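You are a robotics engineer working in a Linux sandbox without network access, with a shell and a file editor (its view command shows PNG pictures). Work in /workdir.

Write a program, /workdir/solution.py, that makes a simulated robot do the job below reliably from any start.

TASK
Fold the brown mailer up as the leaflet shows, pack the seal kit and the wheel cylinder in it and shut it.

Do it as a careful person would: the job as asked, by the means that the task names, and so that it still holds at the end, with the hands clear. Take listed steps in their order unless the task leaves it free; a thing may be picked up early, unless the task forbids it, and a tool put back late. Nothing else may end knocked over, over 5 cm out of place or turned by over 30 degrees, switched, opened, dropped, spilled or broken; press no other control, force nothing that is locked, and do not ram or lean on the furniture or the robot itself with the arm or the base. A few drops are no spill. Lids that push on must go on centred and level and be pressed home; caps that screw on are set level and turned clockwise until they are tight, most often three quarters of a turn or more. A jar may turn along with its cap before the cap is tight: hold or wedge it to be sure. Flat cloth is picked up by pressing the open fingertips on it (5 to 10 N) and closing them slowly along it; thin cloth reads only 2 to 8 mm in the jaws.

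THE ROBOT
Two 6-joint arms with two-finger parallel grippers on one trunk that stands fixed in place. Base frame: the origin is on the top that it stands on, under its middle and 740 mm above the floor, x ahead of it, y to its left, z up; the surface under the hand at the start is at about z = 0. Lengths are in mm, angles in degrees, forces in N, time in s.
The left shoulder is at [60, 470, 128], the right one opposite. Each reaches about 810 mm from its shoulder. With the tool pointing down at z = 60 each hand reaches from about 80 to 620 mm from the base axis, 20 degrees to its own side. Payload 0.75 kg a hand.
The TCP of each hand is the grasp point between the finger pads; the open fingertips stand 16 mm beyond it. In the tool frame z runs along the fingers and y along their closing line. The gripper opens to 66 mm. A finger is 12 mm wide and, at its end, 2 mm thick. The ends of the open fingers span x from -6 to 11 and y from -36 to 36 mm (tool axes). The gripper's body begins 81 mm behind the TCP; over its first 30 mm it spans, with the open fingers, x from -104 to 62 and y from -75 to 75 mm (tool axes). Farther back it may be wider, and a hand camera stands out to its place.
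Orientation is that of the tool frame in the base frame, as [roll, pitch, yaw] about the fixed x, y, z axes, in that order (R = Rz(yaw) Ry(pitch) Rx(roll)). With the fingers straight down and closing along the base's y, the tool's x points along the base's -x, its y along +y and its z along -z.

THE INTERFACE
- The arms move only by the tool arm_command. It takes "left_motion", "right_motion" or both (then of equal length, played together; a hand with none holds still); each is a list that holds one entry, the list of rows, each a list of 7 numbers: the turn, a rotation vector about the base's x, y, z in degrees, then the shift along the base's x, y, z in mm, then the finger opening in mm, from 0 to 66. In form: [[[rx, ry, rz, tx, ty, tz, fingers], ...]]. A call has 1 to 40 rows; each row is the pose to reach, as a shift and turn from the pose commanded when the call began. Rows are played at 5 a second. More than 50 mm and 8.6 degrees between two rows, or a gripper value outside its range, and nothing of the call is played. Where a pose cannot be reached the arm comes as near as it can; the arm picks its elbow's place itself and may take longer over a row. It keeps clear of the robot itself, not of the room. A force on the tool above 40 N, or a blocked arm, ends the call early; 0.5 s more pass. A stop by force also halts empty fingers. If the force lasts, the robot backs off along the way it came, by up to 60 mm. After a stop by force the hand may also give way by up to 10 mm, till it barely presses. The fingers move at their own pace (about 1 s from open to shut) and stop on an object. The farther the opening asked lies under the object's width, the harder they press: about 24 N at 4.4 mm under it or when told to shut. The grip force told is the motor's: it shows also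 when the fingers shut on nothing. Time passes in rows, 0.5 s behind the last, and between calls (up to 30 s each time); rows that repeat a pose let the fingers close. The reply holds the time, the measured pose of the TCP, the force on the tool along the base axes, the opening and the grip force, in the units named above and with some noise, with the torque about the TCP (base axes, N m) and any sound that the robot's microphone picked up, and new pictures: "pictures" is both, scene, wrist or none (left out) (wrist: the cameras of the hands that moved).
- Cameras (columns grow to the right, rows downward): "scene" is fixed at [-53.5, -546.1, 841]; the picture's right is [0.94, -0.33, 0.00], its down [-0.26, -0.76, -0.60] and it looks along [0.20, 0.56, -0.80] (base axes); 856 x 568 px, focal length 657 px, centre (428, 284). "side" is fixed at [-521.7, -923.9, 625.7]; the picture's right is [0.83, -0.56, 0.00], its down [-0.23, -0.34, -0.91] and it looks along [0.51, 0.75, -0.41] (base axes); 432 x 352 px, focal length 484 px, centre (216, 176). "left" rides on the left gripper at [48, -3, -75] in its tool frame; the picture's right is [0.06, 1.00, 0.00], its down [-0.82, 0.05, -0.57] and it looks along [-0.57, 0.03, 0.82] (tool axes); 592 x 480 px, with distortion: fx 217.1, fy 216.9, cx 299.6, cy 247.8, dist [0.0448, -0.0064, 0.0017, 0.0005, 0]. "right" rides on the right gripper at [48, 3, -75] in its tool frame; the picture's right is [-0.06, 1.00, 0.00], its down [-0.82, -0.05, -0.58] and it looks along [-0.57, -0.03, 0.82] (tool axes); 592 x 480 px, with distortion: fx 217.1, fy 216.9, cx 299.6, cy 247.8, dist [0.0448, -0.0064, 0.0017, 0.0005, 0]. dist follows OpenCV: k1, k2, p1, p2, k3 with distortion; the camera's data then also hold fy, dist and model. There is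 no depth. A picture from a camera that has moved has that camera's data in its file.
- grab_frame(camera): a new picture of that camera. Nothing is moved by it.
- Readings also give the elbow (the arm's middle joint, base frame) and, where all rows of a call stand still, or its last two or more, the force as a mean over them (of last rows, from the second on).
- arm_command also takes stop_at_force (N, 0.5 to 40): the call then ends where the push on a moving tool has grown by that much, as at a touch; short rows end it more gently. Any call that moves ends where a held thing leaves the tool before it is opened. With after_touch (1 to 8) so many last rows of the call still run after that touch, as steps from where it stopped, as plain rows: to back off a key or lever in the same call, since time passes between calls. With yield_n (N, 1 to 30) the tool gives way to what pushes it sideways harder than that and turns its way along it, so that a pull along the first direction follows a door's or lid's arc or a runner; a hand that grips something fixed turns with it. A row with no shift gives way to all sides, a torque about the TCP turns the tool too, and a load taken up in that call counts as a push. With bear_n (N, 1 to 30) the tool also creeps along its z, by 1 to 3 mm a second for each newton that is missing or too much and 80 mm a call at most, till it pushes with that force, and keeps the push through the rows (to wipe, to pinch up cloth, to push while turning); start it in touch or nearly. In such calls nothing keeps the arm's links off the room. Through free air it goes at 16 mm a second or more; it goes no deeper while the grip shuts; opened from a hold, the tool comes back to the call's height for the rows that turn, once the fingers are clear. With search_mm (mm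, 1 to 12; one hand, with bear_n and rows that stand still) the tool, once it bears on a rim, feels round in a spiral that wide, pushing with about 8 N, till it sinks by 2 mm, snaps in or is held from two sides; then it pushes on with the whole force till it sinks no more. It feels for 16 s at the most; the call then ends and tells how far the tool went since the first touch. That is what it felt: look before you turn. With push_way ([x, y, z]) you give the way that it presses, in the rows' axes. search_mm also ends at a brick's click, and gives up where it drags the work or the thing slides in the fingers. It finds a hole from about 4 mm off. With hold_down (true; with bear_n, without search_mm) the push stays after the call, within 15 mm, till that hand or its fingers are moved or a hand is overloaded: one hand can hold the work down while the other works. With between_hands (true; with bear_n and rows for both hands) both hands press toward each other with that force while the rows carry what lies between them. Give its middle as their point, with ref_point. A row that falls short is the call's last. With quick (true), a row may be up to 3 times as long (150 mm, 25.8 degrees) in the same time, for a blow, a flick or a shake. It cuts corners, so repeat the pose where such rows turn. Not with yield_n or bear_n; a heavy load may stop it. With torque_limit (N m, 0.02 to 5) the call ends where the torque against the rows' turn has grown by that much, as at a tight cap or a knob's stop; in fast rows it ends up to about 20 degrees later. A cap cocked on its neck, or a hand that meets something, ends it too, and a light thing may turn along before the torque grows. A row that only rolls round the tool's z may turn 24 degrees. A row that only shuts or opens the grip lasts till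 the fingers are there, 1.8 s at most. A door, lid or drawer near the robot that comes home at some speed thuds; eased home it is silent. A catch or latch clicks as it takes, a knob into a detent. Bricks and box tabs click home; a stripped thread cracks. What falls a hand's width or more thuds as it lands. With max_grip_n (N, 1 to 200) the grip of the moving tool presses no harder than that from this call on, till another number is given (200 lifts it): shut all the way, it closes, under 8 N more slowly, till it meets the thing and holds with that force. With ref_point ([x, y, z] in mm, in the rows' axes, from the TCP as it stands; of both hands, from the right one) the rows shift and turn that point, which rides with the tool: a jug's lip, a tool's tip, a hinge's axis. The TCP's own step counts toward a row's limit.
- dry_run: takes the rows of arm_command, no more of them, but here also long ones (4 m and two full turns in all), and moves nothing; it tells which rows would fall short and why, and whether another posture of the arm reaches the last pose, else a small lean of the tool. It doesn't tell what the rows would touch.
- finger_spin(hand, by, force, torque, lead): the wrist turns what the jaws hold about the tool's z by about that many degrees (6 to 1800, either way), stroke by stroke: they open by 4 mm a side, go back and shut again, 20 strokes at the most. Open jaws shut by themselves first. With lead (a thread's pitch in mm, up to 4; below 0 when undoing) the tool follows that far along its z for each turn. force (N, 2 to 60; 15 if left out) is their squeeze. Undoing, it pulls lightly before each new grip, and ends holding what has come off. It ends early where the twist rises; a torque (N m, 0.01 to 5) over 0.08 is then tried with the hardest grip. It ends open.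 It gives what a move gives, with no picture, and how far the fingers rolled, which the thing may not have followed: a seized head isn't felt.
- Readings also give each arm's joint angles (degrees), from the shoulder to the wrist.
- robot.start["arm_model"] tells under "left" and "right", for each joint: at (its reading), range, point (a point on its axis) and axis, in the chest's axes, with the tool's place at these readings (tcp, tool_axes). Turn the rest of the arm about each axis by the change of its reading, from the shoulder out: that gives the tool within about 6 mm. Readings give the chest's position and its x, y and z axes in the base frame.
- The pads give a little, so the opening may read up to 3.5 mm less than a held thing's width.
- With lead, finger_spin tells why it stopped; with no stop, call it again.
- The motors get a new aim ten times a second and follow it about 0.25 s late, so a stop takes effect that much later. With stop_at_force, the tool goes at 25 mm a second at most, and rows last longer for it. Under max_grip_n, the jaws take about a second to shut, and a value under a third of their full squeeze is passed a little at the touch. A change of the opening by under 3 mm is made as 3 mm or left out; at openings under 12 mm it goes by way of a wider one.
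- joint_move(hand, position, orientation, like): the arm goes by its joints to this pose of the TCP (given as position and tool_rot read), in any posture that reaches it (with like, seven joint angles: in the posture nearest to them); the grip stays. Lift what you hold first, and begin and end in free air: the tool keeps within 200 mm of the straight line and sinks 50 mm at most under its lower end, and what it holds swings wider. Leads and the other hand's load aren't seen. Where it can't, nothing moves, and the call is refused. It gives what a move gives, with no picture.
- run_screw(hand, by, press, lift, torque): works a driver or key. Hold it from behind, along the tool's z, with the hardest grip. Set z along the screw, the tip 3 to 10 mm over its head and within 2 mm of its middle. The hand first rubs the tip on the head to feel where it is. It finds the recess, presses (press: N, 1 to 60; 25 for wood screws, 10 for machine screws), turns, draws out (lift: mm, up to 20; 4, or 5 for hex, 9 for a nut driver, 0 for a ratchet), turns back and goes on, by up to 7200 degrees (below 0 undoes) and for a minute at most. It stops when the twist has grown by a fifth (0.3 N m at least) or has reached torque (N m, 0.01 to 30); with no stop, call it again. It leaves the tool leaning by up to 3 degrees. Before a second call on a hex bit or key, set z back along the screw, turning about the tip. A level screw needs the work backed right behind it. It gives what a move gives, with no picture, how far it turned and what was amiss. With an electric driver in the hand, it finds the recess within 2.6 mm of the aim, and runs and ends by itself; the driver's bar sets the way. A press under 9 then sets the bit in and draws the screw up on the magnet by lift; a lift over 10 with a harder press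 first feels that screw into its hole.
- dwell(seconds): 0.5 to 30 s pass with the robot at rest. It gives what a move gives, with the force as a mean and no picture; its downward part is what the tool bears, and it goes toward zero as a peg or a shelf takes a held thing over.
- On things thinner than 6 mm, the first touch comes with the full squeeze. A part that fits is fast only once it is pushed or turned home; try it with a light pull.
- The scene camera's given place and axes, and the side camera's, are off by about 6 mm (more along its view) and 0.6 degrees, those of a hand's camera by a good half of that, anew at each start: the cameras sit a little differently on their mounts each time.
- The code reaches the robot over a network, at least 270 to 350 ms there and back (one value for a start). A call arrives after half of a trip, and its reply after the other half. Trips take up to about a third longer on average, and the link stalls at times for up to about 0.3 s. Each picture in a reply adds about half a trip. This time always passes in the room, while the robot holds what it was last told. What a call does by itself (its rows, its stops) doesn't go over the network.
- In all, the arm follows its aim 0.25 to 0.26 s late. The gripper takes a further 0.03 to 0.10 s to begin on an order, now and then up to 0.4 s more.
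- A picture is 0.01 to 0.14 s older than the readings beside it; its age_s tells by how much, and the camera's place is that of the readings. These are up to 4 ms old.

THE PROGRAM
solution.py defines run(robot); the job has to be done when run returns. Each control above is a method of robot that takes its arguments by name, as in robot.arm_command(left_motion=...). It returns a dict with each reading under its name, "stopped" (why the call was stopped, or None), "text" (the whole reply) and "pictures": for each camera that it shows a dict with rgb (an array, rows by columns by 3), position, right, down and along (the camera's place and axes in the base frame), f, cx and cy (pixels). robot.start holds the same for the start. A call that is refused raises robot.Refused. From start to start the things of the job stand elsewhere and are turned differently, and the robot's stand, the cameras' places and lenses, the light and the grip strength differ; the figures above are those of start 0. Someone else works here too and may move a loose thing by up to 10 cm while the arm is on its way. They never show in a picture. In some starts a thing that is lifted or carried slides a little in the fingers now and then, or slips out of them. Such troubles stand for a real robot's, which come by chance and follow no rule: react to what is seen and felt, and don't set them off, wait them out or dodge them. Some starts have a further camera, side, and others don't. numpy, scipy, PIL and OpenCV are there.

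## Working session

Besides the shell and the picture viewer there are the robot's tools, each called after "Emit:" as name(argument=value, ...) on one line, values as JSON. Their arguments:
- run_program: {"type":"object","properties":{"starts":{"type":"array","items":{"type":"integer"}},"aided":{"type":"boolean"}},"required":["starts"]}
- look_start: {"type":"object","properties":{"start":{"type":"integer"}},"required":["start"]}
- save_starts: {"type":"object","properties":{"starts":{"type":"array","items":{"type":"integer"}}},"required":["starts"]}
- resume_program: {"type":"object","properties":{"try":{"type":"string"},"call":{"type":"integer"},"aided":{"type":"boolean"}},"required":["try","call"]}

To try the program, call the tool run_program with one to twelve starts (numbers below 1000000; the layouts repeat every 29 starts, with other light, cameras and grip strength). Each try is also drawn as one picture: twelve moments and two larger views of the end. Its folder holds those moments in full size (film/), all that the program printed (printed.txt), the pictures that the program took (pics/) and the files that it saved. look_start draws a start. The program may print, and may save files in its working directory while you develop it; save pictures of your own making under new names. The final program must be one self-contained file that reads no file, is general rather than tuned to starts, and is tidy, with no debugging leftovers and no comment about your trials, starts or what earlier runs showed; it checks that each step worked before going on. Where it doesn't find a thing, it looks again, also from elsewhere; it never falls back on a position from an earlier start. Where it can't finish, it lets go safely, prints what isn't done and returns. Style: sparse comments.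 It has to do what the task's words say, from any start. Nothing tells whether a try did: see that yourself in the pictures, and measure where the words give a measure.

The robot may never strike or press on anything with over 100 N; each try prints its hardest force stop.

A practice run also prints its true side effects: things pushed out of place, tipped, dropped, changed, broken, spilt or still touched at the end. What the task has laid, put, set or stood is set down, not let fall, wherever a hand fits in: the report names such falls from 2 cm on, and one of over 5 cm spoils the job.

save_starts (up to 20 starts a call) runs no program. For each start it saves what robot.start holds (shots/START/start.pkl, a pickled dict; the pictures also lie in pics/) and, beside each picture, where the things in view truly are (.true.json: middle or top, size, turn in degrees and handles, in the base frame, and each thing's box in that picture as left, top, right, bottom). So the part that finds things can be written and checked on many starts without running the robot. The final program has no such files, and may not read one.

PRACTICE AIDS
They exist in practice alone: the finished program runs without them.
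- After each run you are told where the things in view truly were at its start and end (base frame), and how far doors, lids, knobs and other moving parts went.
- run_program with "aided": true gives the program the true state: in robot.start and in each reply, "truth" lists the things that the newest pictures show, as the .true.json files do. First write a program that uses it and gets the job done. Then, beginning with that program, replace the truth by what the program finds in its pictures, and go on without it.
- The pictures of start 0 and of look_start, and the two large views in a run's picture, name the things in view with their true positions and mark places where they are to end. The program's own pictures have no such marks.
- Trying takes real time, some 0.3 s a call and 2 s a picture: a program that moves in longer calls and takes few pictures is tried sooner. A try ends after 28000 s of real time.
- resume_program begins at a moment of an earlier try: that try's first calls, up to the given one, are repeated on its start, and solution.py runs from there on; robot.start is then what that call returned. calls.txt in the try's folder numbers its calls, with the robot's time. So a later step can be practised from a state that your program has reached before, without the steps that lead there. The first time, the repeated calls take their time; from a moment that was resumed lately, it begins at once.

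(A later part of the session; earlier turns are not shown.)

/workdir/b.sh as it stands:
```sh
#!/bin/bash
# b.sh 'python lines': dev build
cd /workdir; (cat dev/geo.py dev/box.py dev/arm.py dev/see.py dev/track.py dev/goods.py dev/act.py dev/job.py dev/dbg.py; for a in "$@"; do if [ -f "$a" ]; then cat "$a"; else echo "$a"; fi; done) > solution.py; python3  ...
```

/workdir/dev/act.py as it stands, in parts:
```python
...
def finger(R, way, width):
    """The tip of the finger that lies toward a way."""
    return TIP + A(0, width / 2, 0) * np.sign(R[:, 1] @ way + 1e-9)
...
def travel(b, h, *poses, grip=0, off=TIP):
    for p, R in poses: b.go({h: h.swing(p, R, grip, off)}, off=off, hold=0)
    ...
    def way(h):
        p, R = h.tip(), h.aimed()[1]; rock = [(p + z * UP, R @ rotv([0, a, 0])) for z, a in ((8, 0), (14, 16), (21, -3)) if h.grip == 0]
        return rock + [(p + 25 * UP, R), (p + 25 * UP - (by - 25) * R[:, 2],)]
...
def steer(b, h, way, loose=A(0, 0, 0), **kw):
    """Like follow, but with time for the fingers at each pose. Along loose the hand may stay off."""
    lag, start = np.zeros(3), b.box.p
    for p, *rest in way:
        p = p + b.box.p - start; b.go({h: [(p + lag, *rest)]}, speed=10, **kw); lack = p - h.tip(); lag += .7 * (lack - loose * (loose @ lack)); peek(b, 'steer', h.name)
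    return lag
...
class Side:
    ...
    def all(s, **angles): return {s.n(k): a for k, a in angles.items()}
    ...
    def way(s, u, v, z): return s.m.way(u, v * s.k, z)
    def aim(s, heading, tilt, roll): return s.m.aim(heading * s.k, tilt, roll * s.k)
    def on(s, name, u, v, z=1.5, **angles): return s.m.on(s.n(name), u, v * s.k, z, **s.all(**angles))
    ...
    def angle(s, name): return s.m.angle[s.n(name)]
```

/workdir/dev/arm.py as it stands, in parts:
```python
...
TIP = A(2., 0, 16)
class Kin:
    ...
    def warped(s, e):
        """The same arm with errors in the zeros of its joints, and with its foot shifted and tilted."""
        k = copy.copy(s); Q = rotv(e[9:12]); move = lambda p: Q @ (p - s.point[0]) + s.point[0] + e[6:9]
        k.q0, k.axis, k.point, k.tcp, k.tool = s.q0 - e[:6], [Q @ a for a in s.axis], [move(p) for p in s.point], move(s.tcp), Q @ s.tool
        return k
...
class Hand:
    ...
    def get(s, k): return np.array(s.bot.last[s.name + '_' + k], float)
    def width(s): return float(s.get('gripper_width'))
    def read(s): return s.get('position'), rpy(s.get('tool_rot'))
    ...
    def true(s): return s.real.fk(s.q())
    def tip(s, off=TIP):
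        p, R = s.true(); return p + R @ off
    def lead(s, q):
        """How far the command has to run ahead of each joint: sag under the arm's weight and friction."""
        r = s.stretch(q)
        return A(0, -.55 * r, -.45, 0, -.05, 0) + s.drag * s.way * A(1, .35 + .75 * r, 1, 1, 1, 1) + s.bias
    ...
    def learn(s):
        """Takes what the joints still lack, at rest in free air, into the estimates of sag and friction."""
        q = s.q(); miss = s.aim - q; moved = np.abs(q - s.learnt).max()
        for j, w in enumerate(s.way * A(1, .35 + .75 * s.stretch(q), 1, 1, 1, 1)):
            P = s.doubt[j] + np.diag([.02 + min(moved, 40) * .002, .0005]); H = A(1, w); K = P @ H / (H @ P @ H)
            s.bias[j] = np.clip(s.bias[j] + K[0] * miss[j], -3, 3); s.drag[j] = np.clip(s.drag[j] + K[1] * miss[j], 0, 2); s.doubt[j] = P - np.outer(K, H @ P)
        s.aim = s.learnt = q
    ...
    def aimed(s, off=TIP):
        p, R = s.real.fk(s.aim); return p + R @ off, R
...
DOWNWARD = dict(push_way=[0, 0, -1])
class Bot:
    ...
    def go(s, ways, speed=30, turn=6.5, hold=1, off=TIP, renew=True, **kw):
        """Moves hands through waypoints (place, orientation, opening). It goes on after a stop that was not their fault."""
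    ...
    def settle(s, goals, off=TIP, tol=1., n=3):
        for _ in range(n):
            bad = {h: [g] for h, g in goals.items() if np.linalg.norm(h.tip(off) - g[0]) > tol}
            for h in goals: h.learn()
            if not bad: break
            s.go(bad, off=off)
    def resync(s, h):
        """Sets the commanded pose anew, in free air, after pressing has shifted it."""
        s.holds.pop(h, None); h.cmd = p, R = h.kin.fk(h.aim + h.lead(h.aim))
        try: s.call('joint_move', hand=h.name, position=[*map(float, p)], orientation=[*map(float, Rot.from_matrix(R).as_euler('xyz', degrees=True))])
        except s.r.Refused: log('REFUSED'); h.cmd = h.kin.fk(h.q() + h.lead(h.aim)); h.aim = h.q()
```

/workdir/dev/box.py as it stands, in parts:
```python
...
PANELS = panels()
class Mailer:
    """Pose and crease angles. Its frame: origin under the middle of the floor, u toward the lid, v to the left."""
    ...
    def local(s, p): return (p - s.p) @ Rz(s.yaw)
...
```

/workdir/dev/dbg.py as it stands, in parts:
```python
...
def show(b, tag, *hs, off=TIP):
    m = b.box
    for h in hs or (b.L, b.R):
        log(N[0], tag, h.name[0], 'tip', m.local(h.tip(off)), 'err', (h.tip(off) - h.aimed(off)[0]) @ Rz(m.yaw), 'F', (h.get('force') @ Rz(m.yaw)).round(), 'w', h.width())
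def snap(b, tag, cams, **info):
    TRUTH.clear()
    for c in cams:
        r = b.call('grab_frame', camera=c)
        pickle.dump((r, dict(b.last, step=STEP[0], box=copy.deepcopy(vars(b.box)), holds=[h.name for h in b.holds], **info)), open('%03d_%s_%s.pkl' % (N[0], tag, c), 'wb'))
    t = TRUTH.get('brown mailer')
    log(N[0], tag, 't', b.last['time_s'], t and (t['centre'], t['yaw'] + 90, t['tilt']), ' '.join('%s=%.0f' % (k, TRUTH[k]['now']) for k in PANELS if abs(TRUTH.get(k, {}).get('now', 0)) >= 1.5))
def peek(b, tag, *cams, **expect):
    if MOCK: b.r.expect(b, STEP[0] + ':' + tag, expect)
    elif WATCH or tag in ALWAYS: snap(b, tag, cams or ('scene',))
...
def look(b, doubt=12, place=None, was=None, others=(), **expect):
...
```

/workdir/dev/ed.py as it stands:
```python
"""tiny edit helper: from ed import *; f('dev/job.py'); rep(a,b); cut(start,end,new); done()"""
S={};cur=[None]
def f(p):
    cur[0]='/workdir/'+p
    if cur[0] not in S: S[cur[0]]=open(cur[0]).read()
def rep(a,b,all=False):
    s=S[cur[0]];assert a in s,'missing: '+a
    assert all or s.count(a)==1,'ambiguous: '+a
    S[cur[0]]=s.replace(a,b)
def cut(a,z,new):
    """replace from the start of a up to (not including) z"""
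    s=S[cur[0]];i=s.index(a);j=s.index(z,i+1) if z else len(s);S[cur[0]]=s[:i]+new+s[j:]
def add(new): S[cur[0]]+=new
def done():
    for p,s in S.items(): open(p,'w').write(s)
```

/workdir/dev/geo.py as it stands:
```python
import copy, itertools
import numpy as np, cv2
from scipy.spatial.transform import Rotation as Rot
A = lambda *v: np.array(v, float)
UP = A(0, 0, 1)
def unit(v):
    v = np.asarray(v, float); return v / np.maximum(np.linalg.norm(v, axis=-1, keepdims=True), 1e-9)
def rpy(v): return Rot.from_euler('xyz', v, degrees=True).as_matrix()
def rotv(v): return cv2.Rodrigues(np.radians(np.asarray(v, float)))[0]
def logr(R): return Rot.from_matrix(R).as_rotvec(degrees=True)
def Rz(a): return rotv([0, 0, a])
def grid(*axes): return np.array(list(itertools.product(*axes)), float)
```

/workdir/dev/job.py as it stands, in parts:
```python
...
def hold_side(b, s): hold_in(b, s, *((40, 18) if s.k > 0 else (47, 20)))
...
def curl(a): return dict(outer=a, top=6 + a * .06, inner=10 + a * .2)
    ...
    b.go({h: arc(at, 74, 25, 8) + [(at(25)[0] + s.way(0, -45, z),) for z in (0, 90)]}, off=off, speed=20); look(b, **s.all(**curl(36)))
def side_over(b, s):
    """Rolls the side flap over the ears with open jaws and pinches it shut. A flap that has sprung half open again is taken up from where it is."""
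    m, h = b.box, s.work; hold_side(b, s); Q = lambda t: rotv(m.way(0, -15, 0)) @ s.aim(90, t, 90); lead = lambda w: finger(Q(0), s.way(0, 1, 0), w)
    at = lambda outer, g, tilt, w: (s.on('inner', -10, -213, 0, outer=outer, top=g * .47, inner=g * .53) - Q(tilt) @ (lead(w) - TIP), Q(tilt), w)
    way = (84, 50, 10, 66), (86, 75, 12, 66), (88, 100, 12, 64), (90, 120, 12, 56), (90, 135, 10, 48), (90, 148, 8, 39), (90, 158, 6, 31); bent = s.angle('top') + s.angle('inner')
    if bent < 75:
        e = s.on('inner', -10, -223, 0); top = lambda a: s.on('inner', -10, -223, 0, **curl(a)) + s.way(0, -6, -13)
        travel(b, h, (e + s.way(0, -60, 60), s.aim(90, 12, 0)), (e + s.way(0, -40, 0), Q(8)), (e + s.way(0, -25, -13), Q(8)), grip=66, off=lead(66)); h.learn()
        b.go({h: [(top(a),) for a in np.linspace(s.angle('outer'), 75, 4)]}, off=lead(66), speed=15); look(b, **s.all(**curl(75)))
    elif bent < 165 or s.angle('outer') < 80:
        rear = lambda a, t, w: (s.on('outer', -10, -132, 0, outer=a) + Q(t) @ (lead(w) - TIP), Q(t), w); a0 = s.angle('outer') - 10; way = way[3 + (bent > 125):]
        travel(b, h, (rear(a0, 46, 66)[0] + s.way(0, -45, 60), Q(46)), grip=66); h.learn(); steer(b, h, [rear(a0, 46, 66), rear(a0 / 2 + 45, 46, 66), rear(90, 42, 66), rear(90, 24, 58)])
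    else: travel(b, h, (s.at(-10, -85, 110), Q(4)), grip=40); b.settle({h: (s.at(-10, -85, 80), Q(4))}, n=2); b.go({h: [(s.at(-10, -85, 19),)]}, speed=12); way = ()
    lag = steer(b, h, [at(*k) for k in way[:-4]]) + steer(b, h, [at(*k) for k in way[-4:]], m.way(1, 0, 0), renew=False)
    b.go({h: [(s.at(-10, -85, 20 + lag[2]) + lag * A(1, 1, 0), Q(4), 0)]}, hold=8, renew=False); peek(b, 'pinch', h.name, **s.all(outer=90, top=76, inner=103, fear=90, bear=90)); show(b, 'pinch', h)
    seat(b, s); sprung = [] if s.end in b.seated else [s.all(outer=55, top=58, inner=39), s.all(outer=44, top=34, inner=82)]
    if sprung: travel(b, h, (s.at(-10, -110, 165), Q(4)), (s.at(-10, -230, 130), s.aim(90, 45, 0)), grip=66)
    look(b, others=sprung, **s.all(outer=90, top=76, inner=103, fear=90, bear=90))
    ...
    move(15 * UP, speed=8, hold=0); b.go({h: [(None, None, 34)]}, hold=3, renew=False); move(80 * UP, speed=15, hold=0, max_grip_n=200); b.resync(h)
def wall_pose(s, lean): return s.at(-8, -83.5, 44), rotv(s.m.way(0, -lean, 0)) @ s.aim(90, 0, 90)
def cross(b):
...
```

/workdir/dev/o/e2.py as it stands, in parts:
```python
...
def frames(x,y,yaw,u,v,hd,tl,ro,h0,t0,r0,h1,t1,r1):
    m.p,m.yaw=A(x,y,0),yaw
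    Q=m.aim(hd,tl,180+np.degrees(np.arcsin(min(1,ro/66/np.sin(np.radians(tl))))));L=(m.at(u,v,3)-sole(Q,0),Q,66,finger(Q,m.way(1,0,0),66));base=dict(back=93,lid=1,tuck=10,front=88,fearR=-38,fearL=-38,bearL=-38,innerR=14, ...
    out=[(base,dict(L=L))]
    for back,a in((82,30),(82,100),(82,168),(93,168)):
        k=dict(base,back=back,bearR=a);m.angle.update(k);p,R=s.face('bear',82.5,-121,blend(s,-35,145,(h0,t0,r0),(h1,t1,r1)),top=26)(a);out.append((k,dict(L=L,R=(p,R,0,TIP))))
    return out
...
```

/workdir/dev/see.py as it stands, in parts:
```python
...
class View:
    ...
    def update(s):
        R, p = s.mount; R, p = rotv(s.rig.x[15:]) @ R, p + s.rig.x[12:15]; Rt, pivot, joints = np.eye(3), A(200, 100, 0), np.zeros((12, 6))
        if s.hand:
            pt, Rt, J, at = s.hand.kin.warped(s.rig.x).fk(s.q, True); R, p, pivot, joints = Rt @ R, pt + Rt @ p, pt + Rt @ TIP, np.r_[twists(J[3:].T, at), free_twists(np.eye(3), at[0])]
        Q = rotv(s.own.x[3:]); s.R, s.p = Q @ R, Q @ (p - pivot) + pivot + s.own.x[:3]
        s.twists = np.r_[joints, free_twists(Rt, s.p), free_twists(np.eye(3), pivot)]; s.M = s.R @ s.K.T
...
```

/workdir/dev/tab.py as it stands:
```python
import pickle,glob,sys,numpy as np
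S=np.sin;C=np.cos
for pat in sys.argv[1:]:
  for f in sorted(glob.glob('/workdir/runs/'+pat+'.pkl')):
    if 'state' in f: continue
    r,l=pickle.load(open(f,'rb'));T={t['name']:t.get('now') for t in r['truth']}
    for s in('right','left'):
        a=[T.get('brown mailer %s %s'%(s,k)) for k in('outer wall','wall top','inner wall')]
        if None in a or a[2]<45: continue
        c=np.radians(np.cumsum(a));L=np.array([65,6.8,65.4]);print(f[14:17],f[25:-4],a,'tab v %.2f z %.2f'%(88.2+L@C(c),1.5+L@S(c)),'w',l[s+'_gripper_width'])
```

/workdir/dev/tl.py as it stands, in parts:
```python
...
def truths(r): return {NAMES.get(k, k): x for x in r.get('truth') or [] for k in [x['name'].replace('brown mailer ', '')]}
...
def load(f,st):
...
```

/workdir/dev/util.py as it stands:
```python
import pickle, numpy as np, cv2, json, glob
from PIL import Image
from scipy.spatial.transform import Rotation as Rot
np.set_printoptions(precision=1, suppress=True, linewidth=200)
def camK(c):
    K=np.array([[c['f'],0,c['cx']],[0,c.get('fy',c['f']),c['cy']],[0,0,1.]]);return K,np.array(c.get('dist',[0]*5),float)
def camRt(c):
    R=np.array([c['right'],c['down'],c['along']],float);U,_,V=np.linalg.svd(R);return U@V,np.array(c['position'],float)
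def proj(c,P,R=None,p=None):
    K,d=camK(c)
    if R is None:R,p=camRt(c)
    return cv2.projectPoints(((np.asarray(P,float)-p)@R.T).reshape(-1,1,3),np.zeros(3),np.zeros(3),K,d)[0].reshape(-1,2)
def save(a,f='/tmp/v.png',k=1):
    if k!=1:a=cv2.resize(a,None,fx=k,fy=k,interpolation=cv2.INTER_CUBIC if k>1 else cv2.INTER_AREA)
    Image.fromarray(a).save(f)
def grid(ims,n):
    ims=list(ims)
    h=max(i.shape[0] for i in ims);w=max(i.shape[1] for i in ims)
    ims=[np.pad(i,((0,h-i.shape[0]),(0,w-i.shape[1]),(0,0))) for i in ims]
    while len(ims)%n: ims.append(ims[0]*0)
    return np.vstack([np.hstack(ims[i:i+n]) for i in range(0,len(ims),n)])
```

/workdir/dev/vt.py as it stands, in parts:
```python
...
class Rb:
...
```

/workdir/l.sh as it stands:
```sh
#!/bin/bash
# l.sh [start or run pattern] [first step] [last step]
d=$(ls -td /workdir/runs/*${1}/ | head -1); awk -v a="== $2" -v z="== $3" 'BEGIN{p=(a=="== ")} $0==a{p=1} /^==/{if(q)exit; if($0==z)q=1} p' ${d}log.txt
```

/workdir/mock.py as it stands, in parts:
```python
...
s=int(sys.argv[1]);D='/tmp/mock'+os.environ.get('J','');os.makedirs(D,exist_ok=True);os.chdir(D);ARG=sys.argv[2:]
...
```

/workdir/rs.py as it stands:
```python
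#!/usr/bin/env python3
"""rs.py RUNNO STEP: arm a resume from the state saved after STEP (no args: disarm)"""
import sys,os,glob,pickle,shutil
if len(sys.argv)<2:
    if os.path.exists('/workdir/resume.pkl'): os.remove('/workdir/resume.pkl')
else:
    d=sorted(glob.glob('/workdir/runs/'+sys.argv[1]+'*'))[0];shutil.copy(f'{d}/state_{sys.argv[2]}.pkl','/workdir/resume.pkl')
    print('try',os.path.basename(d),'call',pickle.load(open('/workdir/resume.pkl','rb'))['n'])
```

```bash
cd /workdir; cat > /tmp/x.py <<'EOF'
TILT, GRIPS, BEAR = -4, (15, 13, 11), 25
def seat(b, s):
    h = s.work; move = lambda by, R=None, **kw: b.go({h: [(h.aimed()[0] + by, R)]}, renew=False, **kw); Q = lambda t: rotv(b.box.way(0, -15, 0)) @ s.aim(90, t, 90)
    def note(t): snap(b, t, (h.name,)); show(b, t, h)
    note('pinch'); move(0, Q(TILT), turn=3, hold=2); note('rock')
    for grip in GRIPS:
        if b.clicks: break
        move(0, hold=3, max_grip_n=grip)
        try: move(0, hold=7, bear_n=BEAR, **DOWNWARD)
        except Blocked: pass
        note('bear%d' % grip)
    if b.clicks: b.seated.add(s.end)
    raise Failed
def withdraw(b): pass
STOP = 'side_overL'
EOF
./rs.py 081_start13 side_upL; ./b.sh /tmp/x.py
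```

```text
try 081_start13 call 536
```

Emit:
resume_program(try="081_start13", call=536, aided=true)

```text
start 13: the program ran to its end; ended at 884 s after 30 calls; force stops 0; side effects: parcel is still touched; parcel left side is still touched; parcel left inner is still touched; parcel front is still touched; picture: runs/084_start13/film.png
truly, at the start (base frame, mm): brown mailer middle [111.0, 133.0, 2.0], turned -98.0 degrees; seal kit middle [91.0, -275.0, 20.0], turned 166.0 degrees; brown mailer inside top [115.0, 132.0, 3.0], turned -98.0 degrees; wheel cylinder middle [114.0, -182.0, 25.0], turned 166.0 degrees; brown mailer tuck flap middle [354.0, 100.0, 2.0], turned to -0.0 degrees (shut 90.0, open 0.0); brown mailer lid middle [276.0, 111.0, 2.0], turned to -0.0 degrees (shut 90.0, open 0.0); brown mailer right lid wing middle [262.0, 11.0, 2.0], turned to 0.0 degrees (shut 90.0, open 0.0); box leaflet middle [548.0, 136.0, 133.0], turned -91.0 degrees; brown mailer left lid wing middle [289.0, 211.0, 2.0], turned to 0.0 degrees (shut 90.0, open 0.0); brown mailer back wall middle [194.0, 121.0, 2.0], turned to -0.0 degrees (shut 90.0, open 0.0); brown mailer right back ear middle [178.0, 15.0, 2.0], turned to 0.0 degrees (shut 90.0, open 0.0); brown mailer left back ear middle [207.0, 228.0, 2.0], turned to 0.0 degrees (shut 90.0, open 0.0); blue shorts middle [345.0, -374.0, 33.0], its own corners (two of the hem, then the upper outer ends) [[337.0, -426.0, 1.0], [454.0, -421.0, 1.0], [468.0, -313.0, 3.0], [319.0, -286.0, 3.0]], the middle of its top edge [424.0, -358.0, 1.0], 18% lying open; goods board middle [102.0, -232.0, 6.0], turned 166.0 degrees; brown mailer right inner wall middle [85.0, -58.0, 2.0], turned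 to -0.0 degrees (shut 90.0, open 0.0); brown mailer right outer wall middle [95.0, 13.0, 2.0], turned to -0.0 degrees (shut 90.0, open 0.0)
truly, at the end (base frame, mm): brown mailer middle [271.0, 55.0, 2.0], turned -92.0 degrees; seal kit middle [91.0, -275.0, 20.0], turned 166.0 degrees; brown mailer inside top [275.0, 55.0, 3.0], turned -92.0 degrees; wheel cylinder middle [114.0, -182.0, 25.0], turned 166.0 degrees; brown mailer left outer wall middle [274.0, 143.0, 34.0], turned to 90.4 degrees (shut 90.0, open 0.0); brown mailer left inner wall middle [273.0, 137.0, 38.0], turned to 118.5 degrees (shut 90.0, open 0.0); brown mailer left front ear middle [244.0, 141.0, 33.0], turned to 90.0 degrees (shut 90.0, open 0.0); brown mailer right front ear middle [238.0, -29.0, 33.0], turned to 89.5 degrees (shut 90.0, open 0.0); brown mailer left back ear middle [303.0, 139.0, 33.0], turned to 90.0 degrees (shut 90.0, open 0.0); brown mailer left wall top middle [273.0, 140.0, 68.0], turned to 61.1 degrees (shut 90.0, open 0.0); brown mailer front wall middle [219.0, 57.0, 34.0], turned to 88.8 degrees (shut 90.0, open 0.0); brown mailer right inner wall middle [268.0, -26.0, 36.0], turned to 98.9 degrees (shut 90.0, open 0.0); brown mailer right outer wall middle [268.0, -33.0, 34.0], turned to 89.6 degrees (shut 90.0, open 0.0); brown mailer right wall top middle [268.0, -30.0, 67.0], turned to 80.3 degrees (shut 90.0, open 0.0); brown mailer right back ear middle [297.0, -31.0, 33.0], turned to 89.4 degrees (shut 90.0, open 0.0); brown mailer back wall middle [323.0, 53.0, 34.0], turned to 88.7 degrees (shut 90.0, open 0.0)
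truly, parts that move: brown mailer tuck flap turns from 90 (shut) to 0 (open) degrees: -0 at the start, -0 to 37.8 on the way, 15.9 at the end; brown mailer lid turns from 90 (shut) to 0 (open) degrees: -0 at the start, -32.9 to 11.7 on the way, -12.5 at the end; brown mailer right lid wing turns from 90 (shut) to 0 (open) degrees: 0 at the start, -13.3 to 0.7 on the way, -1.2 at the end; brown mailer left lid wing turns from 90 (shut) to 0 (open) degrees: 0 at the start, -1 to 0.2 on the way, -1 at the end; brown mailer back wall turns from 90 (shut) to 0 (open) degrees: -0 at the start, -0.1 to 163 on the way, 88.7 at the end; brown mailer right back ear turns from 90 (shut) to 0 (open) degrees: 0 at the start, -77.1 to 163.1 on the way, 89.4 at the end; brown mailer left back ear turns from 90 (shut) to 0 (open) degrees: 0 at the start, -77.1 to 163.2 on the way, 90 at the end; brown mailer right inner wall turns from 90 (shut) to 0 (open) degrees: -0 at the start, -0 to 110.3 on the way, 98.9 at the end
FAILED side_overL
```

```bash
cd /workdir; ./l.sh 084_start13 | cut -c1-190 | sed -E 's/ (fear|bear|outer|top|inner)R=[0-9]+//g'; python3 dev/tab.py '084*/*' | grep -v "\[89.6, 80"; ./v.py @084_start13 w=590 n=2 pinch bear11
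```

```text
== side_overL
  seen 0.89 1
543 look t 849.4 ([271.0, 56.0, 2.0], -2.0, 0) front=89 fearL=92 bearL=88 outerL=76 topL=9 innerL=26
  fine [ 1.5 -0.1  0.4]
551 pinch l tip [-11.5  86.2  17.1] err [-2.6 -0.3 -4. ] F [  5. -16.  -8.] w 8.8
552 pinch t 865.5 ([269.0, 58.0, 2.0], -1.0, 0) front=89 back=89 fearL=90 bearL=90 outerL=90 topL=58 innerL=122
552 pinch l tip [-11.5  86.2  17.1] err [-2.6 -0.3 -4. ] F [  5. -16.  -8.] w 8.8
554 rock t 867.8 ([269.0, 57.0, 2.0], -1.0, 0) front=89 back=89 fearL=90 bearL=90 outerL=90 topL=60 innerL=119
554 rock l tip [-10.9  86.4  18.5] err [-2.  -0.2 -2.7] F [-4. 13. -2.] w 8.4
557 bear15 t 872.4 ([270.0, 56.0, 2.0], -2.0, 0) front=89 back=89 fearL=90 bearL=90 outerL=90 topL=61 innerL=119
557 bear15 l tip [-6.9 85.2 13.3] err [ 2.  -1.4 -7.8] F [-8. 12. 28.] w 9.1
560 bear13 t 876.9 ([271.0, 55.0, 2.0], -2.0, 0) front=89 back=89 fearL=90 bearL=90 outerL=90 topL=61 innerL=119
560 bear13 l tip [-4.3 84.6  8.1] err [  4.6  -2.  -13. ] F [-6. 14. 28.] w 9.1
563 bear11 t 881.4 ([271.0, 55.0, 2.0], -2.0, 0) front=89 back=89 fearL=90 bearL=90 outerL=90 topL=61 innerL=118
563 bear11 l tip [-3.6 84.4  3.5] err [  5.3  -2.2 -17.6] F [-4. 12. 28.] w 9.1
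FAILED side_overL
566 failed t 881.4 ([271.0, 55.0, 2.0], -2.0, 0) front=89 back=89 fearL=90 bearL=90 outerL=90 topL=61 innerL=118
084 /552_pinch_left [90.4, 57.8, 121.7] tab v 81.85 z 4.68 w 8.8
084 /554_rock_left [90.4, 60.3, 119.3] tab v 81.82 z 4.43 w 8.4
084 /557_bear15_left [90.4, 60.7, 118.9] tab v 81.79 z 4.38 w 9.1
084 /560_bear13_left [90.4, 61.0, 118.6] tab v 81.78 z 4.35 w 9.1
084 /563_bear11_left [90.4, 61.1, 118.5] tab v 81.77 z 4.34 w 9.1
084 /564_failed_scene [90.4, 61.1, 118.5] tab v 81.77 z 4.34 w 9.1
084 /565_failed_left [90.4, 61.1, 118.5] tab v 81.77 z 4.34 w 9.1
084 /566_failed_right [90.4, 61.1, 118.5] tab v 81.77 z 4.34 w 9.1
```

View /tmp/v.png

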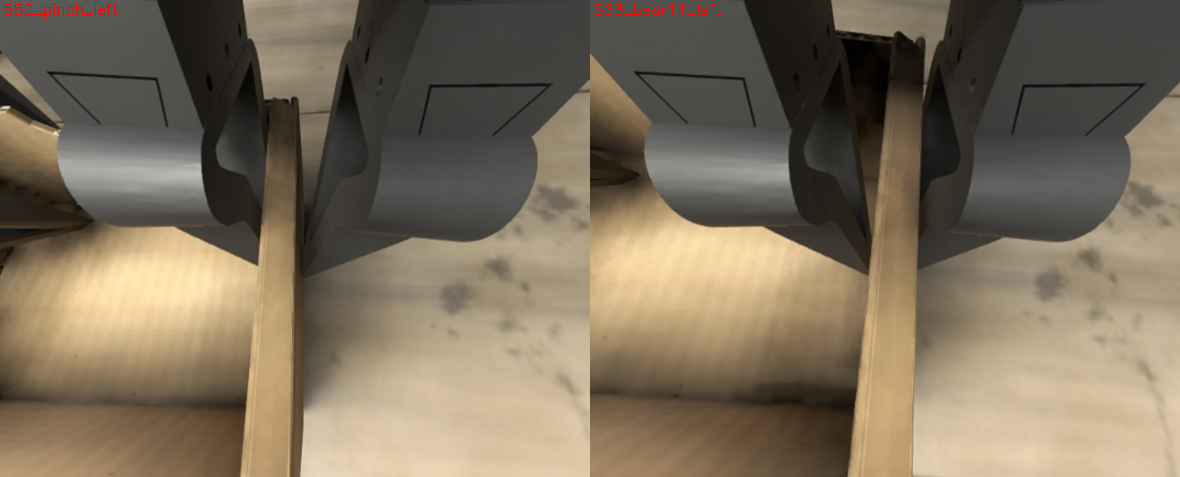

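```bash
cd /workdir; ./b.sh /tmp/x.py "WATCH=True; GRIPS=(11,)"; for s in 3 40 58 51 7; do ./l.sh 080_start$s | awk '/^==/{s=$2} s~/side_over/ && /steer|pinch t|== side_over/' | sed -E 's/^[0-9]+ (steer|pinch) t [0-9.]+ (\(.*\)|None)//' | awk -v S=$s '/==/{e=substr($2,10);printf "\n%s %s:",S,e;next}{o=t=i="?";for(k=1;k<=NF;k++){split($k,a,"=");if(a[1]=="outer"e)o=a[2];if(a[1]=="top"e)t=a[2];if(a[1]=="inner"e)i=a[2]};printf " %s/%s/%s",o,t,i}' | cut -c1-130; done
```

```text
3 R: 90/70/110

40 R: 90/70/110

58 R: 90/69/111
58 L: 90/70/111

51 R: 90/71/110
51 L: 90/70/110

7 R: 90/69/111
7 L: 90/58/122
```

Emit:
resume_program(try="081_start13", call=536, aided=true)

```text
start 13: the program ran to its end; ended at 879 s after 33 calls; force stops 0; side effects: parcel is still touched; parcel left side is still touched; parcel left inner is still touched; parcel front is still touched; picture: runs/085_start13/film.png
truly, at the start (base frame, mm): brown mailer middle [111.0, 133.0, 2.0], turned -98.0 degrees; seal kit middle [91.0, -275.0, 20.0], turned 166.0 degrees; brown mailer inside top [115.0, 132.0, 3.0], turned -98.0 degrees; wheel cylinder middle [114.0, -182.0, 25.0], turned 166.0 degrees; brown mailer tuck flap middle [354.0, 100.0, 2.0], turned to -0.0 degrees (shut 90.0, open 0.0); brown mailer lid middle [276.0, 111.0, 2.0], turned to -0.0 degrees (shut 90.0, open 0.0); brown mailer right lid wing middle [262.0, 11.0, 2.0], turned to 0.0 degrees (shut 90.0, open 0.0); box leaflet middle [548.0, 136.0, 133.0], turned -91.0 degrees; brown mailer left lid wing middle [289.0, 211.0, 2.0], turned to 0.0 degrees (shut 90.0, open 0.0); brown mailer back wall middle [194.0, 121.0, 2.0], turned to -0.0 degrees (shut 90.0, open 0.0); brown mailer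 right back ear middle [178.0, 15.0, 2.0], turned to 0.0 degrees (shut 90.0, open 0.0); brown mailer left back ear middle [207.0, 228.0, 2.0], turned to 0.0 degrees (shut 90.0, open 0.0); blue shorts middle [345.0, -374.0, 33.0], its own corners (two of the hem, then the upper outer ends) [[337.0, -426.0, 1.0], [454.0, -421.0, 1.0], [468.0, -313.0, 3.0], [319.0, -286.0, 3.0]], the middle of its top edge [424.0, -358.0, 1.0], 18% lying open; goods board middle [102.0, -232.0, 6.0], turned 166.0 degrees; brown mailer right inner wall middle [85.0, -58.0, 2.0], turned to -0.0 degrees (shut 90.0, open 0.0); brown mailer right outer wall middle [95.0, 13.0, 2.0], turned to -0.0 degrees (shut 90.0, open 0.0)
truly, at the end (base frame, mm): brown mailer middle [271.0, 55.0, 2.0], turned -92.0 degrees; seal kit middle [91.0, -275.0, 20.0], turned 166.0 degrees; brown mailer inside top [275.0, 55.0, 3.0], turned -92.0 degrees; wheel cylinder middle [114.0, -182.0, 25.0], turned 166.0 degrees; brown mailer left outer wall middle [274.0, 144.0, 34.0], turned to 90.4 degrees (shut 90.0, open 0.0); brown mailer left front ear middle [245.0, 141.0, 33.0], turned to 90.0 degrees (shut 90.0, open 0.0); brown mailer left inner wall middle [274.0, 137.0, 38.0], turned to 119.0 degrees (shut 90.0, open 0.0); brown mailer right front ear middle [238.0, -28.0, 33.0], turned to 89.5 degrees (shut 90.0, open 0.0); brown mailer left wall top middle [274.0, 140.0, 68.0], turned to 60.6 degrees (shut 90.0, open 0.0); brown mailer front wall middle [219.0, 57.0, 34.0], turned to 88.9 degrees (shut 90.0, open 0.0); brown mailer right inner wall middle [268.0, -26.0, 36.0], turned to 98.9 degrees (shut 90.0, open 0.0); brown mailer right outer wall middle [268.0, -33.0, 34.0], turned to 89.6 degrees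 (shut 90.0, open 0.0); brown mailer right wall top middle [268.0, -30.0, 67.0], turned to 80.3 degrees (shut 90.0, open 0.0); brown mailer back wall middle [323.0, 54.0, 34.0], turned to 88.7 degrees (shut 90.0, open 0.0); brown mailer left lid wing middle [340.0, 154.0, 115.0], turned to -1.0 degrees (shut 90.0, open 0.0); brown mailer lid middle [336.0, 53.0, 115.0], turned to -12.5 degrees (shut 90.0, open 0.0)
truly, parts that move: brown mailer tuck flap turns from 90 (shut) to 0 (open) degrees: -0 at the start, -0 to -0 on the way, -0 at the end; brown mailer lid turns from 90 (shut) to 0 (open) degrees: -0 at the start, -12.5 to -0 on the way, -12.5 at the end; brown mailer right lid wing turns from 90 (shut) to 0 (open) degrees: 0 at the start, -1.3 to 0 on the way, -1.2 at the end; brown mailer left lid wing turns from 90 (shut) to 0 (open) degrees: 0 at the start, -1 to 0 on the way, -1 at the end; brown mailer back wall turns from 90 (shut) to 0 (open) degrees: -0 at the start, -0 to 88.7 on the way, 88.7 at the end; brown mailer right back ear turns from 90 (shut) to 0 (open) degrees: 0 at the start, 0 to 89.4 on the way, 89.4 at the end; brown mailer left back ear turns from 90 (shut) to 0 (open) degrees: 0 at the start, 0 to 90.1 on the way, 90 at the end; brown mailer right inner wall turns from 90 (shut) to 0 (open) degrees: -0 at the start, -0 to 99 on the way, 98.9 at the end
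FAILED side_overL
```

```bash
cd /workdir; cat > dev/x11.py <<'EOF'
from tl import *
exec(open('/workdir/dev/act.py').read())
run,src,cam=sys.argv[1:4]; st=pickle.load(open(glob.glob('/workdir/runs/'+src)[0]+'/state_start.pkl','rb')); ang={}; e=cam[0].upper(); k=1 if e=='L' else -1
for f in sorted(glob.glob('/workdir/runs/%s/*_%s.pkl'%(run,cam))):
    r,last=pickle.load(open(f,'rb')); T=truths(r); ang.update({k:T[k]['now'] for k in PANELS if 'now' in T.get(k,{})})
    if 'side_over' not in last.get('step','') : continue
    b=Bot(Rb(dict(last,arm_model=st['arm_model']))); h=b.L if cam=='left' else b.R; h.real=h.kin.warped(st['rigs'][cam]); m=Mailer(); vars(m).update(last['box']); m.angle.update(ang)
    F,t=m.frames()['inner'+e]; R=h.true()[1]; p=h.tip(finger(R,m.way(0,-k,0),h.width())); q=h.tip(finger(R,m.way(0,k,0),h.width()))
    print(os.path.basename(f)[:9],*[T.get(n+e,{}).get('now') for n in('outer','top','inner','fear','bear')],'lead',m.local(p),'on',((p-t)@F)[1:],'rear',m.local(q)[1:],'w',h.width(),'F',h.get('force').round())
EOF
cd dev; python3 x11.py 085_start13 081_start13 left; cd ..; ./v.py @085_start13 w=400 n=4 steer pinch
```

```text
542_look_ 76.4 8.1 25.0 91.6 88.0 lead [ -9.4  90.7 119.8] on [210.1  -2. ] rear [155.9 111.2] w 65.8 F [-3.  8.  1.]
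545_steer 90.4 11.9 29.6 91.6 90.1 lead [-11.7  55.9 111.8] on [209.   -1.7] rear [120.7 100.5] w 65.8 F [-3. 11.  0.]
547_steer 90.4 16.9 56.4 91.6 90.1 lead [-11.2  39.6  88.8] on [208.7  -0.7] rear [103.9  75.2] w 65.8 F [2. 0. 7.]
549_steer 90.4 16.5 83.3 91.6 90.0 lead [-8.7 32.5 65.6] on [213.7  -0.6] rear [96.9 52.3] w 65.8 F [ 1. -1.  8.]
551_steer 90.3 15.1 105.8 91.6 89.8 lead [-10.1  35.1  44.4] on [218.5  -0.4] rear [89.5 33.2] w 55.6 F [ 2. -2.  8.]
553_steer 87.0 13.6 123.7 89.2 89.2 lead [-11.3  44.5  31. ] on [222.2  -0.4] rear [91.7 23.2] w 47.9 F [1. 2. 3.]
555_steer 89.7 12.4 131.6 89.5 89.5 lead [-10.6  50.6  27.2] on [218.7  -0.7] rear [89.4 21.7] w 39.2 F [-4. 13.  3.]
557_steer 90.4 15.9 138.1 90.0 90.0 lead [-9.5 59.6 22.6] on [216.8  -0.4] rear [89.1 19.5] w 29.7 F [-3.  9.  5.]
559_pinch 90.4 57.7 121.8 89.9 89.9 lead [-11.2  81.5  18.8] on [211.3   1.1] rear [90.3 18.2] w 8.8 F [  5. -16.  -9.]
560_pinch 90.4 57.9 121.5 89.9 89.9 lead [-11.2  81.5  18.8] on [211.3   1.2] rear [90.3 18.2] w 8.8 F [  5. -16.  -9.]
562_rock_ 90.4 60.1 119.6 89.9 89.9 lead [-10.4  82.   18.4] on [211.4   1.6] rear [90.8 19.1] w 8.8 F [-4. 13. -1.]
565_bear1 90.4 60.4 119.2 90.0 90.0 lead [-5.3 80.4 11.6] on [218.2   0. ] rear [89.7 12.1] w 9.4 F [-5. 11. 26.]
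567_faile 90.4 60.5 119.1 90.0 None lead [-5.3 80.4 11.6] on [218.2   0. ] rear [89.7 12.1] w 9.4 F [-5. 11. 26.]
```

View /tmp/v.png

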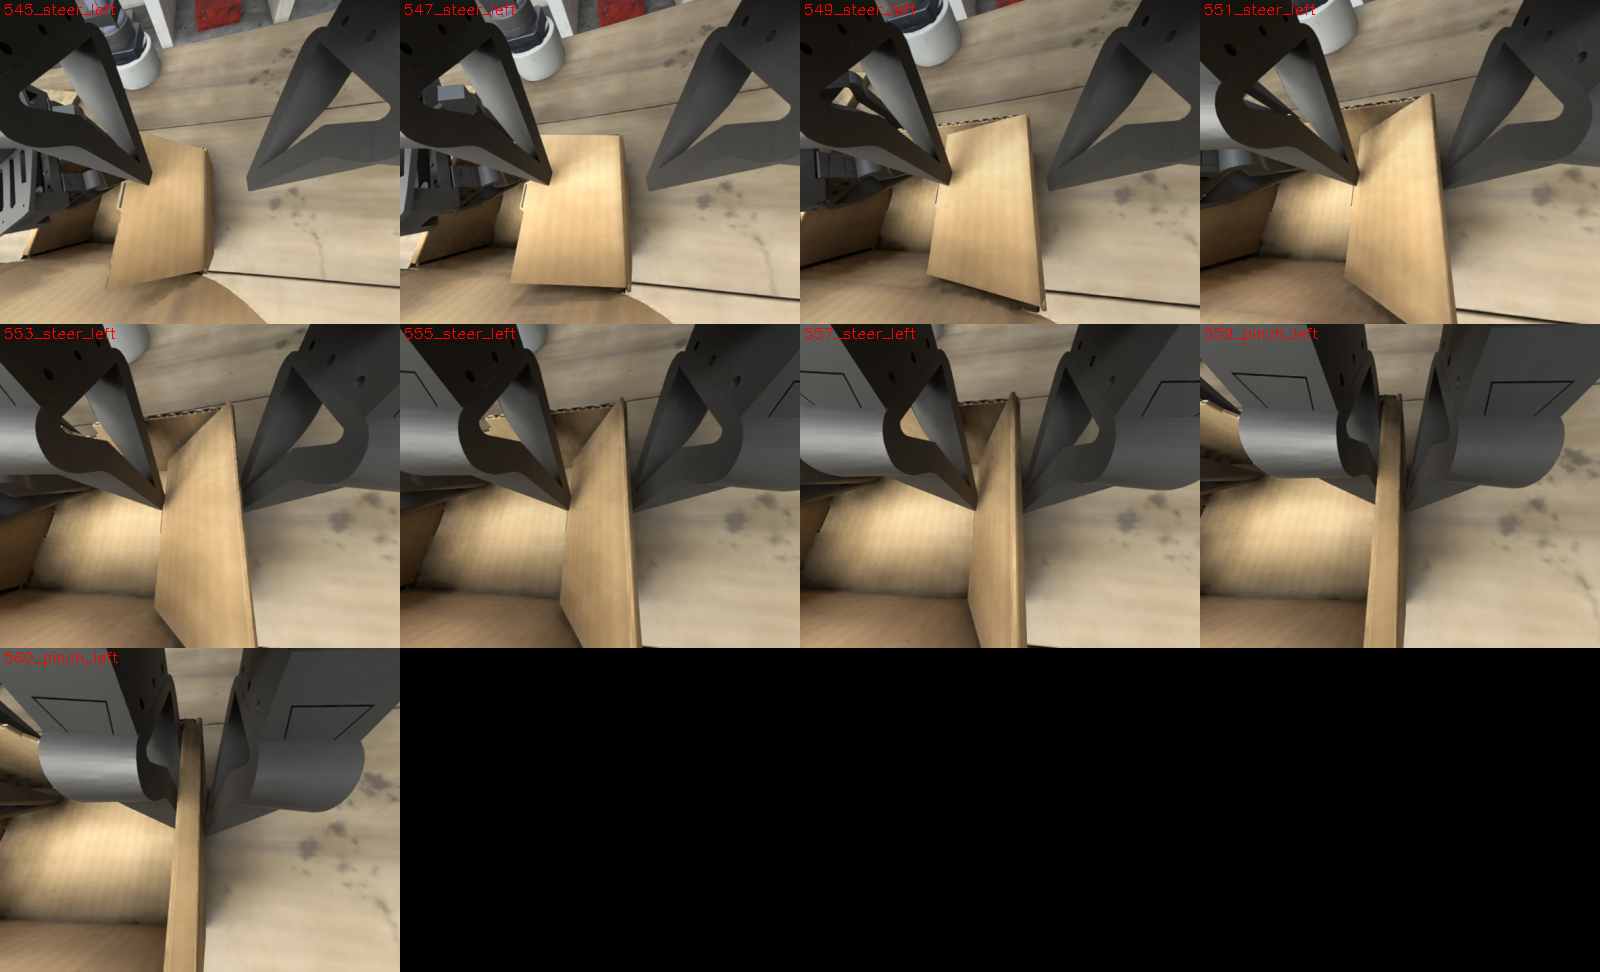

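```bash
cd /workdir/dev; python3 - <<'EOF'
from ed import *
f('dev/job.py')
cut("def side_over(b, s):", "def wall_pose", '''def straddle(s, tilt): return rotv(s.m.way(0, -15, 0)) @ s.aim(90, tilt, 90)
def side_over(b, s):
    """Rolls the side flap over the ears with open jaws. The first push is close to the creases, or only one of the two would fold.
    A flap that has sprung half open again is taken up from where it is."""
    m, h = b.box, s.work; hold_side(b, s); Q = lambda t: straddle(s, t); lead = lambda w: finger(Q(0), s.way(0, 1, 0), w); bent = s.angle('top') + s.angle('inner')
    def at(outer, g, lever, tilt, w):
        top = min(g - 27, 96); return s.on('inner', -10, -160 - lever, 0, outer=outer, top=top, inner=g - top) - Q(tilt) @ (lead(w) - TIP), Q(tilt), w
    way = [(80, 35, 27, 10, 66), (90, 45, 25, 10, 66), (90, 65, 29, 12, 66), (90, 85, 36, 12, 66), (90, 103, 43, 12, 64), (90, 120, 48, 12, 56), (90, 135, 50, 10, 48), (90, 147, 50, 8, 40), (90, 155, 49, 6, 33)]
    if bent < 75:
        e = s.on('inner', -10, -223, 0); top = lambda a: s.on('inner', -10, -223, 0, **curl(a)) + s.way(0, -6, -13)
        travel(b, h, (e + s.way(0, -60, 60), s.aim(90, 12, 0)), (e + s.way(0, -40, 0), Q(8)), (e + s.way(0, -25, -13), Q(8)), grip=66, off=lead(66)); h.learn()
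        b.go({h: [(top(a),) for a in np.linspace(s.angle('outer'), 75, 4)]}, off=lead(66), speed=15); look(b, **s.all(**curl(75)))
    elif bent < 165 or s.angle('outer') < 80:
        rear = lambda a, t, w: (s.on('outer', -10, -132, 0, outer=a) + Q(t) @ (lead(w) - TIP), Q(t), w); a0 = s.angle('outer') - 10; way = way[5 + (bent > 125):]
        travel(b, h, (rear(a0, 46, 66)[0] + s.way(0, -45, 60), Q(46)), grip=66); h.learn(); steer(b, h, [rear(a0, 46, 66), rear(a0 / 2 + 45, 46, 66), rear(90, 42, 66), rear(90, 24, 58)])
    else: travel(b, h, (s.at(-10, -85, 110), Q(4)), grip=40); b.settle({h: (s.at(-10, -85, 80), Q(4))}, n=2); b.go({h: [(s.at(-10, -85, 19),)]}, speed=12); way = []
    lag = steer(b, h, [at(*k) for k in way[:-4]]) + steer(b, h, [at(*k) for k in way[-4:]], m.way(1, 0, 0), renew=False)
    b.go({h: [(s.at(-10, -85, 26) + lag * A(1, 1, 0), Q(2), 0)]}, hold=8, renew=False); peek(b, 'pinch', h.name, **s.all(outer=90, top=76, inner=103, fear=90, bear=90)); show(b, 'pinch', h)
    seat(b, s); sprung = [] if s.end in b.seated else [s.all(outer=55, top=58, inner=39), s.all(outer=44, top=34, inner=82)]
    if sprung: travel(b, h, (s.at(-10, -110, 165), Q(4)), (s.at(-10, -230, 130), s.aim(90, 45, 0)), grip=66)
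    look(b, others=sprung, **s.all(outer=90, top=76, inner=103, fear=90, bear=90))
def seat(b, s):
    """Pinches the side wall shut, lifting if its tab catches on the floor. Then the jaws slide down it with a lighter grip, which drags the tab into its slot."""
    h = s.work; move = lambda by, *rest, **kw: b.go({h: [(h.aimed()[0] + by, *rest)]}, renew=False, **kw)
    for k, (grip, force) in enumerate(((12, 23), (13.5, 26), (11, 24))):
        if k:
            move(0, hold=3, max_grip_n=7)
            for _ in range(3): move((26 - h.tip()[2]) * UP, speed=8)
            move(0, hold=5, max_grip_n=200)
        for _ in range(4):
            if h.width() > 10.5: move(4 * UP, hold=3); show(b, 'lift', h)
        move(0, straddle(s, -2), hold=3, max_grip_n=grip)
        try: move(0, hold=7, bear_n=force, **DOWNWARD)
        except Blocked: pass
        peek(b, 'bear', h.name, **s.all(top=80, inner=99)); show(b, 'bear', h)
        if b.clicks: b.seated.add(s.end); break
    move(15 * UP, speed=8, hold=0); move(0, None, 34, hold=3); move(80 * UP, straddle(s, 6), speed=15, hold=0, max_grip_n=200); b.resync(h)
''')
done()
EOF
cd ..; ./rs.py; ./b.sh; OWN=1 Q=1 STOP=side_overL ./mock.py 6 2>&1 | grep -E "side_over" | sed 's/[lr]box:-[0-9]*(finger[^)]*)//g' | cut -c1-170;  ./rs.py 081_start13 side_upL; ./b.sh "WATCH=True; STOP='side_overL'"
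```

```text
side_overR:look [ 33.  31. 122.] [ -11.   68. -112.] rbox:1(finger/innerR)
side_overR:steer [ 33.  31. 122.] [ -11.   61. -111.] 
side_overR:steer [ 33.  31. 122.] [ -11.   63. -111.] 
side_overR:steer [ 33.  31. 122.] [ -10.   60. -111.] 
side_overR:steer [ 33.  31. 122.] [ -10.   61. -110.] 
side_overR:steer [ 33.  31. 122.] [ -11.   60. -110.] 
side_overR:steer [ 33.  31. 122.] [ -11.   58. -109.] hh:21(cam/rail) rbox:-10(rail/innerR)
side_overR:steer [ 33.  31. 122.] [ -12.   60. -108.] hh:19(cam/rail) rbox:-15(rail/innerR)
side_overR:steer [ 33.  31. 122.] [ -12.   62. -108.] hh:21(cam/rail) rbox:-15(rail/innerR)
side_overR:steer [ 33.  31. 122.] [ -13.   64. -107.] hh:20(cam/rail) rbox:-14(rail/innerR)
side_overR:pinch [ 33.  31. 122.] [ -14.   70. -107.] hh:22(cam/rail) 
side_overR:bear [ 33.  31. 122.] [ -15.   77. -107.] hh:15(cam/rail) 
side_overR:look [ 33.  31. 122.] [ -12.   79. -111.] hh:17(cam/rail)
side_overL:look [ -12.   54. -113.] [ 13.  58. 124.] lbox:1(finger/innerL)
side_overL:steer [ -11.   47. -114.] [ 13.  58. 124.] 
side_overL:steer [ -12.   47. -111.] [ 13.  58. 124.] 
side_overL:steer [ -11.   43. -111.] [ 13.  58. 124.] 
side_overL:steer [ -12.   42. -110.] [ 13.  58. 124.] 
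side_overL:steer [ -13.   39. -108.] [ 13.  58. 124.] 
side_overL:steer [ -14.   37. -106.] [ 13.  58. 124.] hh:22(rail/cam) lbox:-10(rail/innerL)
side_overL:steer [ -16.   38. -105.] [ 13.  58. 124.] hh:21(rail/cam) lbox:-15(rail/innerL)
side_overL:steer [ -17.   39. -103.] [ 13.  58. 124.] hh:20(rail/cam) lbox:-15(rail/innerL)
side_overL:steer [ -17.   41. -102.] [ 13.  58. 124.] hh:18(rail/cam) lbox:-14(rail/innerL)
side_overL:pinch [ -18.   47. -102.] [ 13.  58. 124.] hh:20(rail/cam) 
side_overL:bear [ -19.   52. -100.] [ 13.  58. 124.] hh:16(rail/cam) 
side_overL:look [ -13.   59. -109.] [ 13.  58. 124.] hh:16(rail/cam)
side_overL:end [ -12.   75. -110.] [ 11.  90. 127.] 
try 081_start13 call 536
```

Emit:
resume_program(try="081_start13", call=536, aided=true)

```text
start 13: the program ran to its end; ended at 896 s after 44 calls; force stops 0; side effects: none; picture: runs/086_start13/film.png
truly, at the start (base frame, mm): brown mailer middle [111.0, 133.0, 2.0], turned -98.0 degrees; seal kit middle [91.0, -275.0, 20.0], turned 166.0 degrees; brown mailer inside top [115.0, 132.0, 3.0], turned -98.0 degrees; wheel cylinder middle [114.0, -182.0, 25.0], turned 166.0 degrees; brown mailer tuck flap middle [354.0, 100.0, 2.0], turned to -0.0 degrees (shut 90.0, open 0.0); brown mailer lid middle [276.0, 111.0, 2.0], turned to -0.0 degrees (shut 90.0, open 0.0); brown mailer right lid wing middle [262.0, 11.0, 2.0], turned to 0.0 degrees (shut 90.0, open 0.0); box leaflet middle [548.0, 136.0, 133.0], turned -91.0 degrees; brown mailer left lid wing middle [289.0, 211.0, 2.0], turned to 0.0 degrees (shut 90.0, open 0.0); brown mailer back wall middle [194.0, 121.0, 2.0], turned to -0.0 degrees (shut 90.0, open 0.0); brown mailer right back ear middle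 [178.0, 15.0, 2.0], turned to 0.0 degrees (shut 90.0, open 0.0); brown mailer left back ear middle [207.0, 228.0, 2.0], turned to 0.0 degrees (shut 90.0, open 0.0); blue shorts middle [345.0, -374.0, 33.0], its own corners (two of the hem, then the upper outer ends) [[337.0, -426.0, 1.0], [454.0, -421.0, 1.0], [468.0, -313.0, 3.0], [319.0, -286.0, 3.0]], the middle of its top edge [424.0, -358.0, 1.0], 18% lying open; goods board middle [102.0, -232.0, 6.0], turned 166.0 degrees; brown mailer right inner wall middle [85.0, -58.0, 2.0], turned to -0.0 degrees (shut 90.0, open 0.0); brown mailer right outer wall middle [95.0, 13.0, 2.0], turned to -0.0 degrees (shut 90.0, open 0.0)
truly, at the end (base frame, mm): brown mailer middle [268.0, 56.0, 2.0], turned -90.0 degrees; seal kit middle [91.0, -275.0, 20.0], turned 166.0 degrees; brown mailer inside top [272.0, 56.0, 3.0], turned -90.0 degrees; wheel cylinder middle [114.0, -182.0, 25.0], turned 166.0 degrees; brown mailer right lid wing middle [333.0, -44.0, 115.0], turned to -1.2 degrees (shut 90.0, open 0.0); brown mailer tuck flap middle [342.0, 57.0, 192.0], turned to 15.7 degrees (shut 90.0, open 0.0); brown mailer left lid wing middle [331.0, 157.0, 115.0], turned to -1.0 degrees (shut 90.0, open 0.0); brown mailer right wall top middle [268.0, -29.0, 67.0], turned to 80.4 degrees (shut 90.0, open 0.0); brown mailer left wall top middle [267.0, 141.0, 67.0], turned to 80.2 degrees (shut 90.0, open 0.0); brown mailer lid middle [331.0, 57.0, 115.0], turned to -12.5 degrees (shut 90.0, open 0.0); brown mailer right front ear middle [239.0, -29.0, 33.0], turned to 89.5 degrees (shut 90.0, open 0.0); brown mailer right inner wall middle [268.0, -25.0, 36.0], turned to 98.9 degrees (shut 90.0, open 0.0); brown mailer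 right outer wall middle [268.0, -32.0, 34.0], turned to 89.6 degrees (shut 90.0, open 0.0); brown mailer left front ear middle [238.0, 141.0, 33.0], turned to 89.5 degrees (shut 90.0, open 0.0); brown mailer left inner wall middle [267.0, 138.0, 36.0], turned to 99.1 degrees (shut 90.0, open 0.0); brown mailer right back ear middle [297.0, -29.0, 33.0], turned to 89.5 degrees (shut 90.0, open 0.0)
truly, parts that move: brown mailer tuck flap turns from 90 (shut) to 0 (open) degrees: -0 at the start, -0 to 15.7 on the way, 15.7 at the end; brown mailer lid turns from 90 (shut) to 0 (open) degrees: -0 at the start, -12.5 to -0 on the way, -12.5 at the end; brown mailer right lid wing turns from 90 (shut) to 0 (open) degrees: 0 at the start, -1.3 to 0 on the way, -1.2 at the end; brown mailer left lid wing turns from 90 (shut) to 0 (open) degrees: 0 at the start, -1 to 0 on the way, -1 at the end; brown mailer back wall turns from 90 (shut) to 0 (open) degrees: -0 at the start, -0 to 89.2 on the way, 89.2 at the end; brown mailer right back ear turns from 90 (shut) to 0 (open) degrees: 0 at the start, 0 to 89.5 on the way, 89.5 at the end; brown mailer left back ear turns from 90 (shut) to 0 (open) degrees: 0 at the start, 0 to 90.1 on the way, 89.5 at the end; brown mailer right inner wall turns from 90 (shut) to 0 (open) degrees: -0 at the start, -0 to 99 on the way, 98.9 at the end
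```

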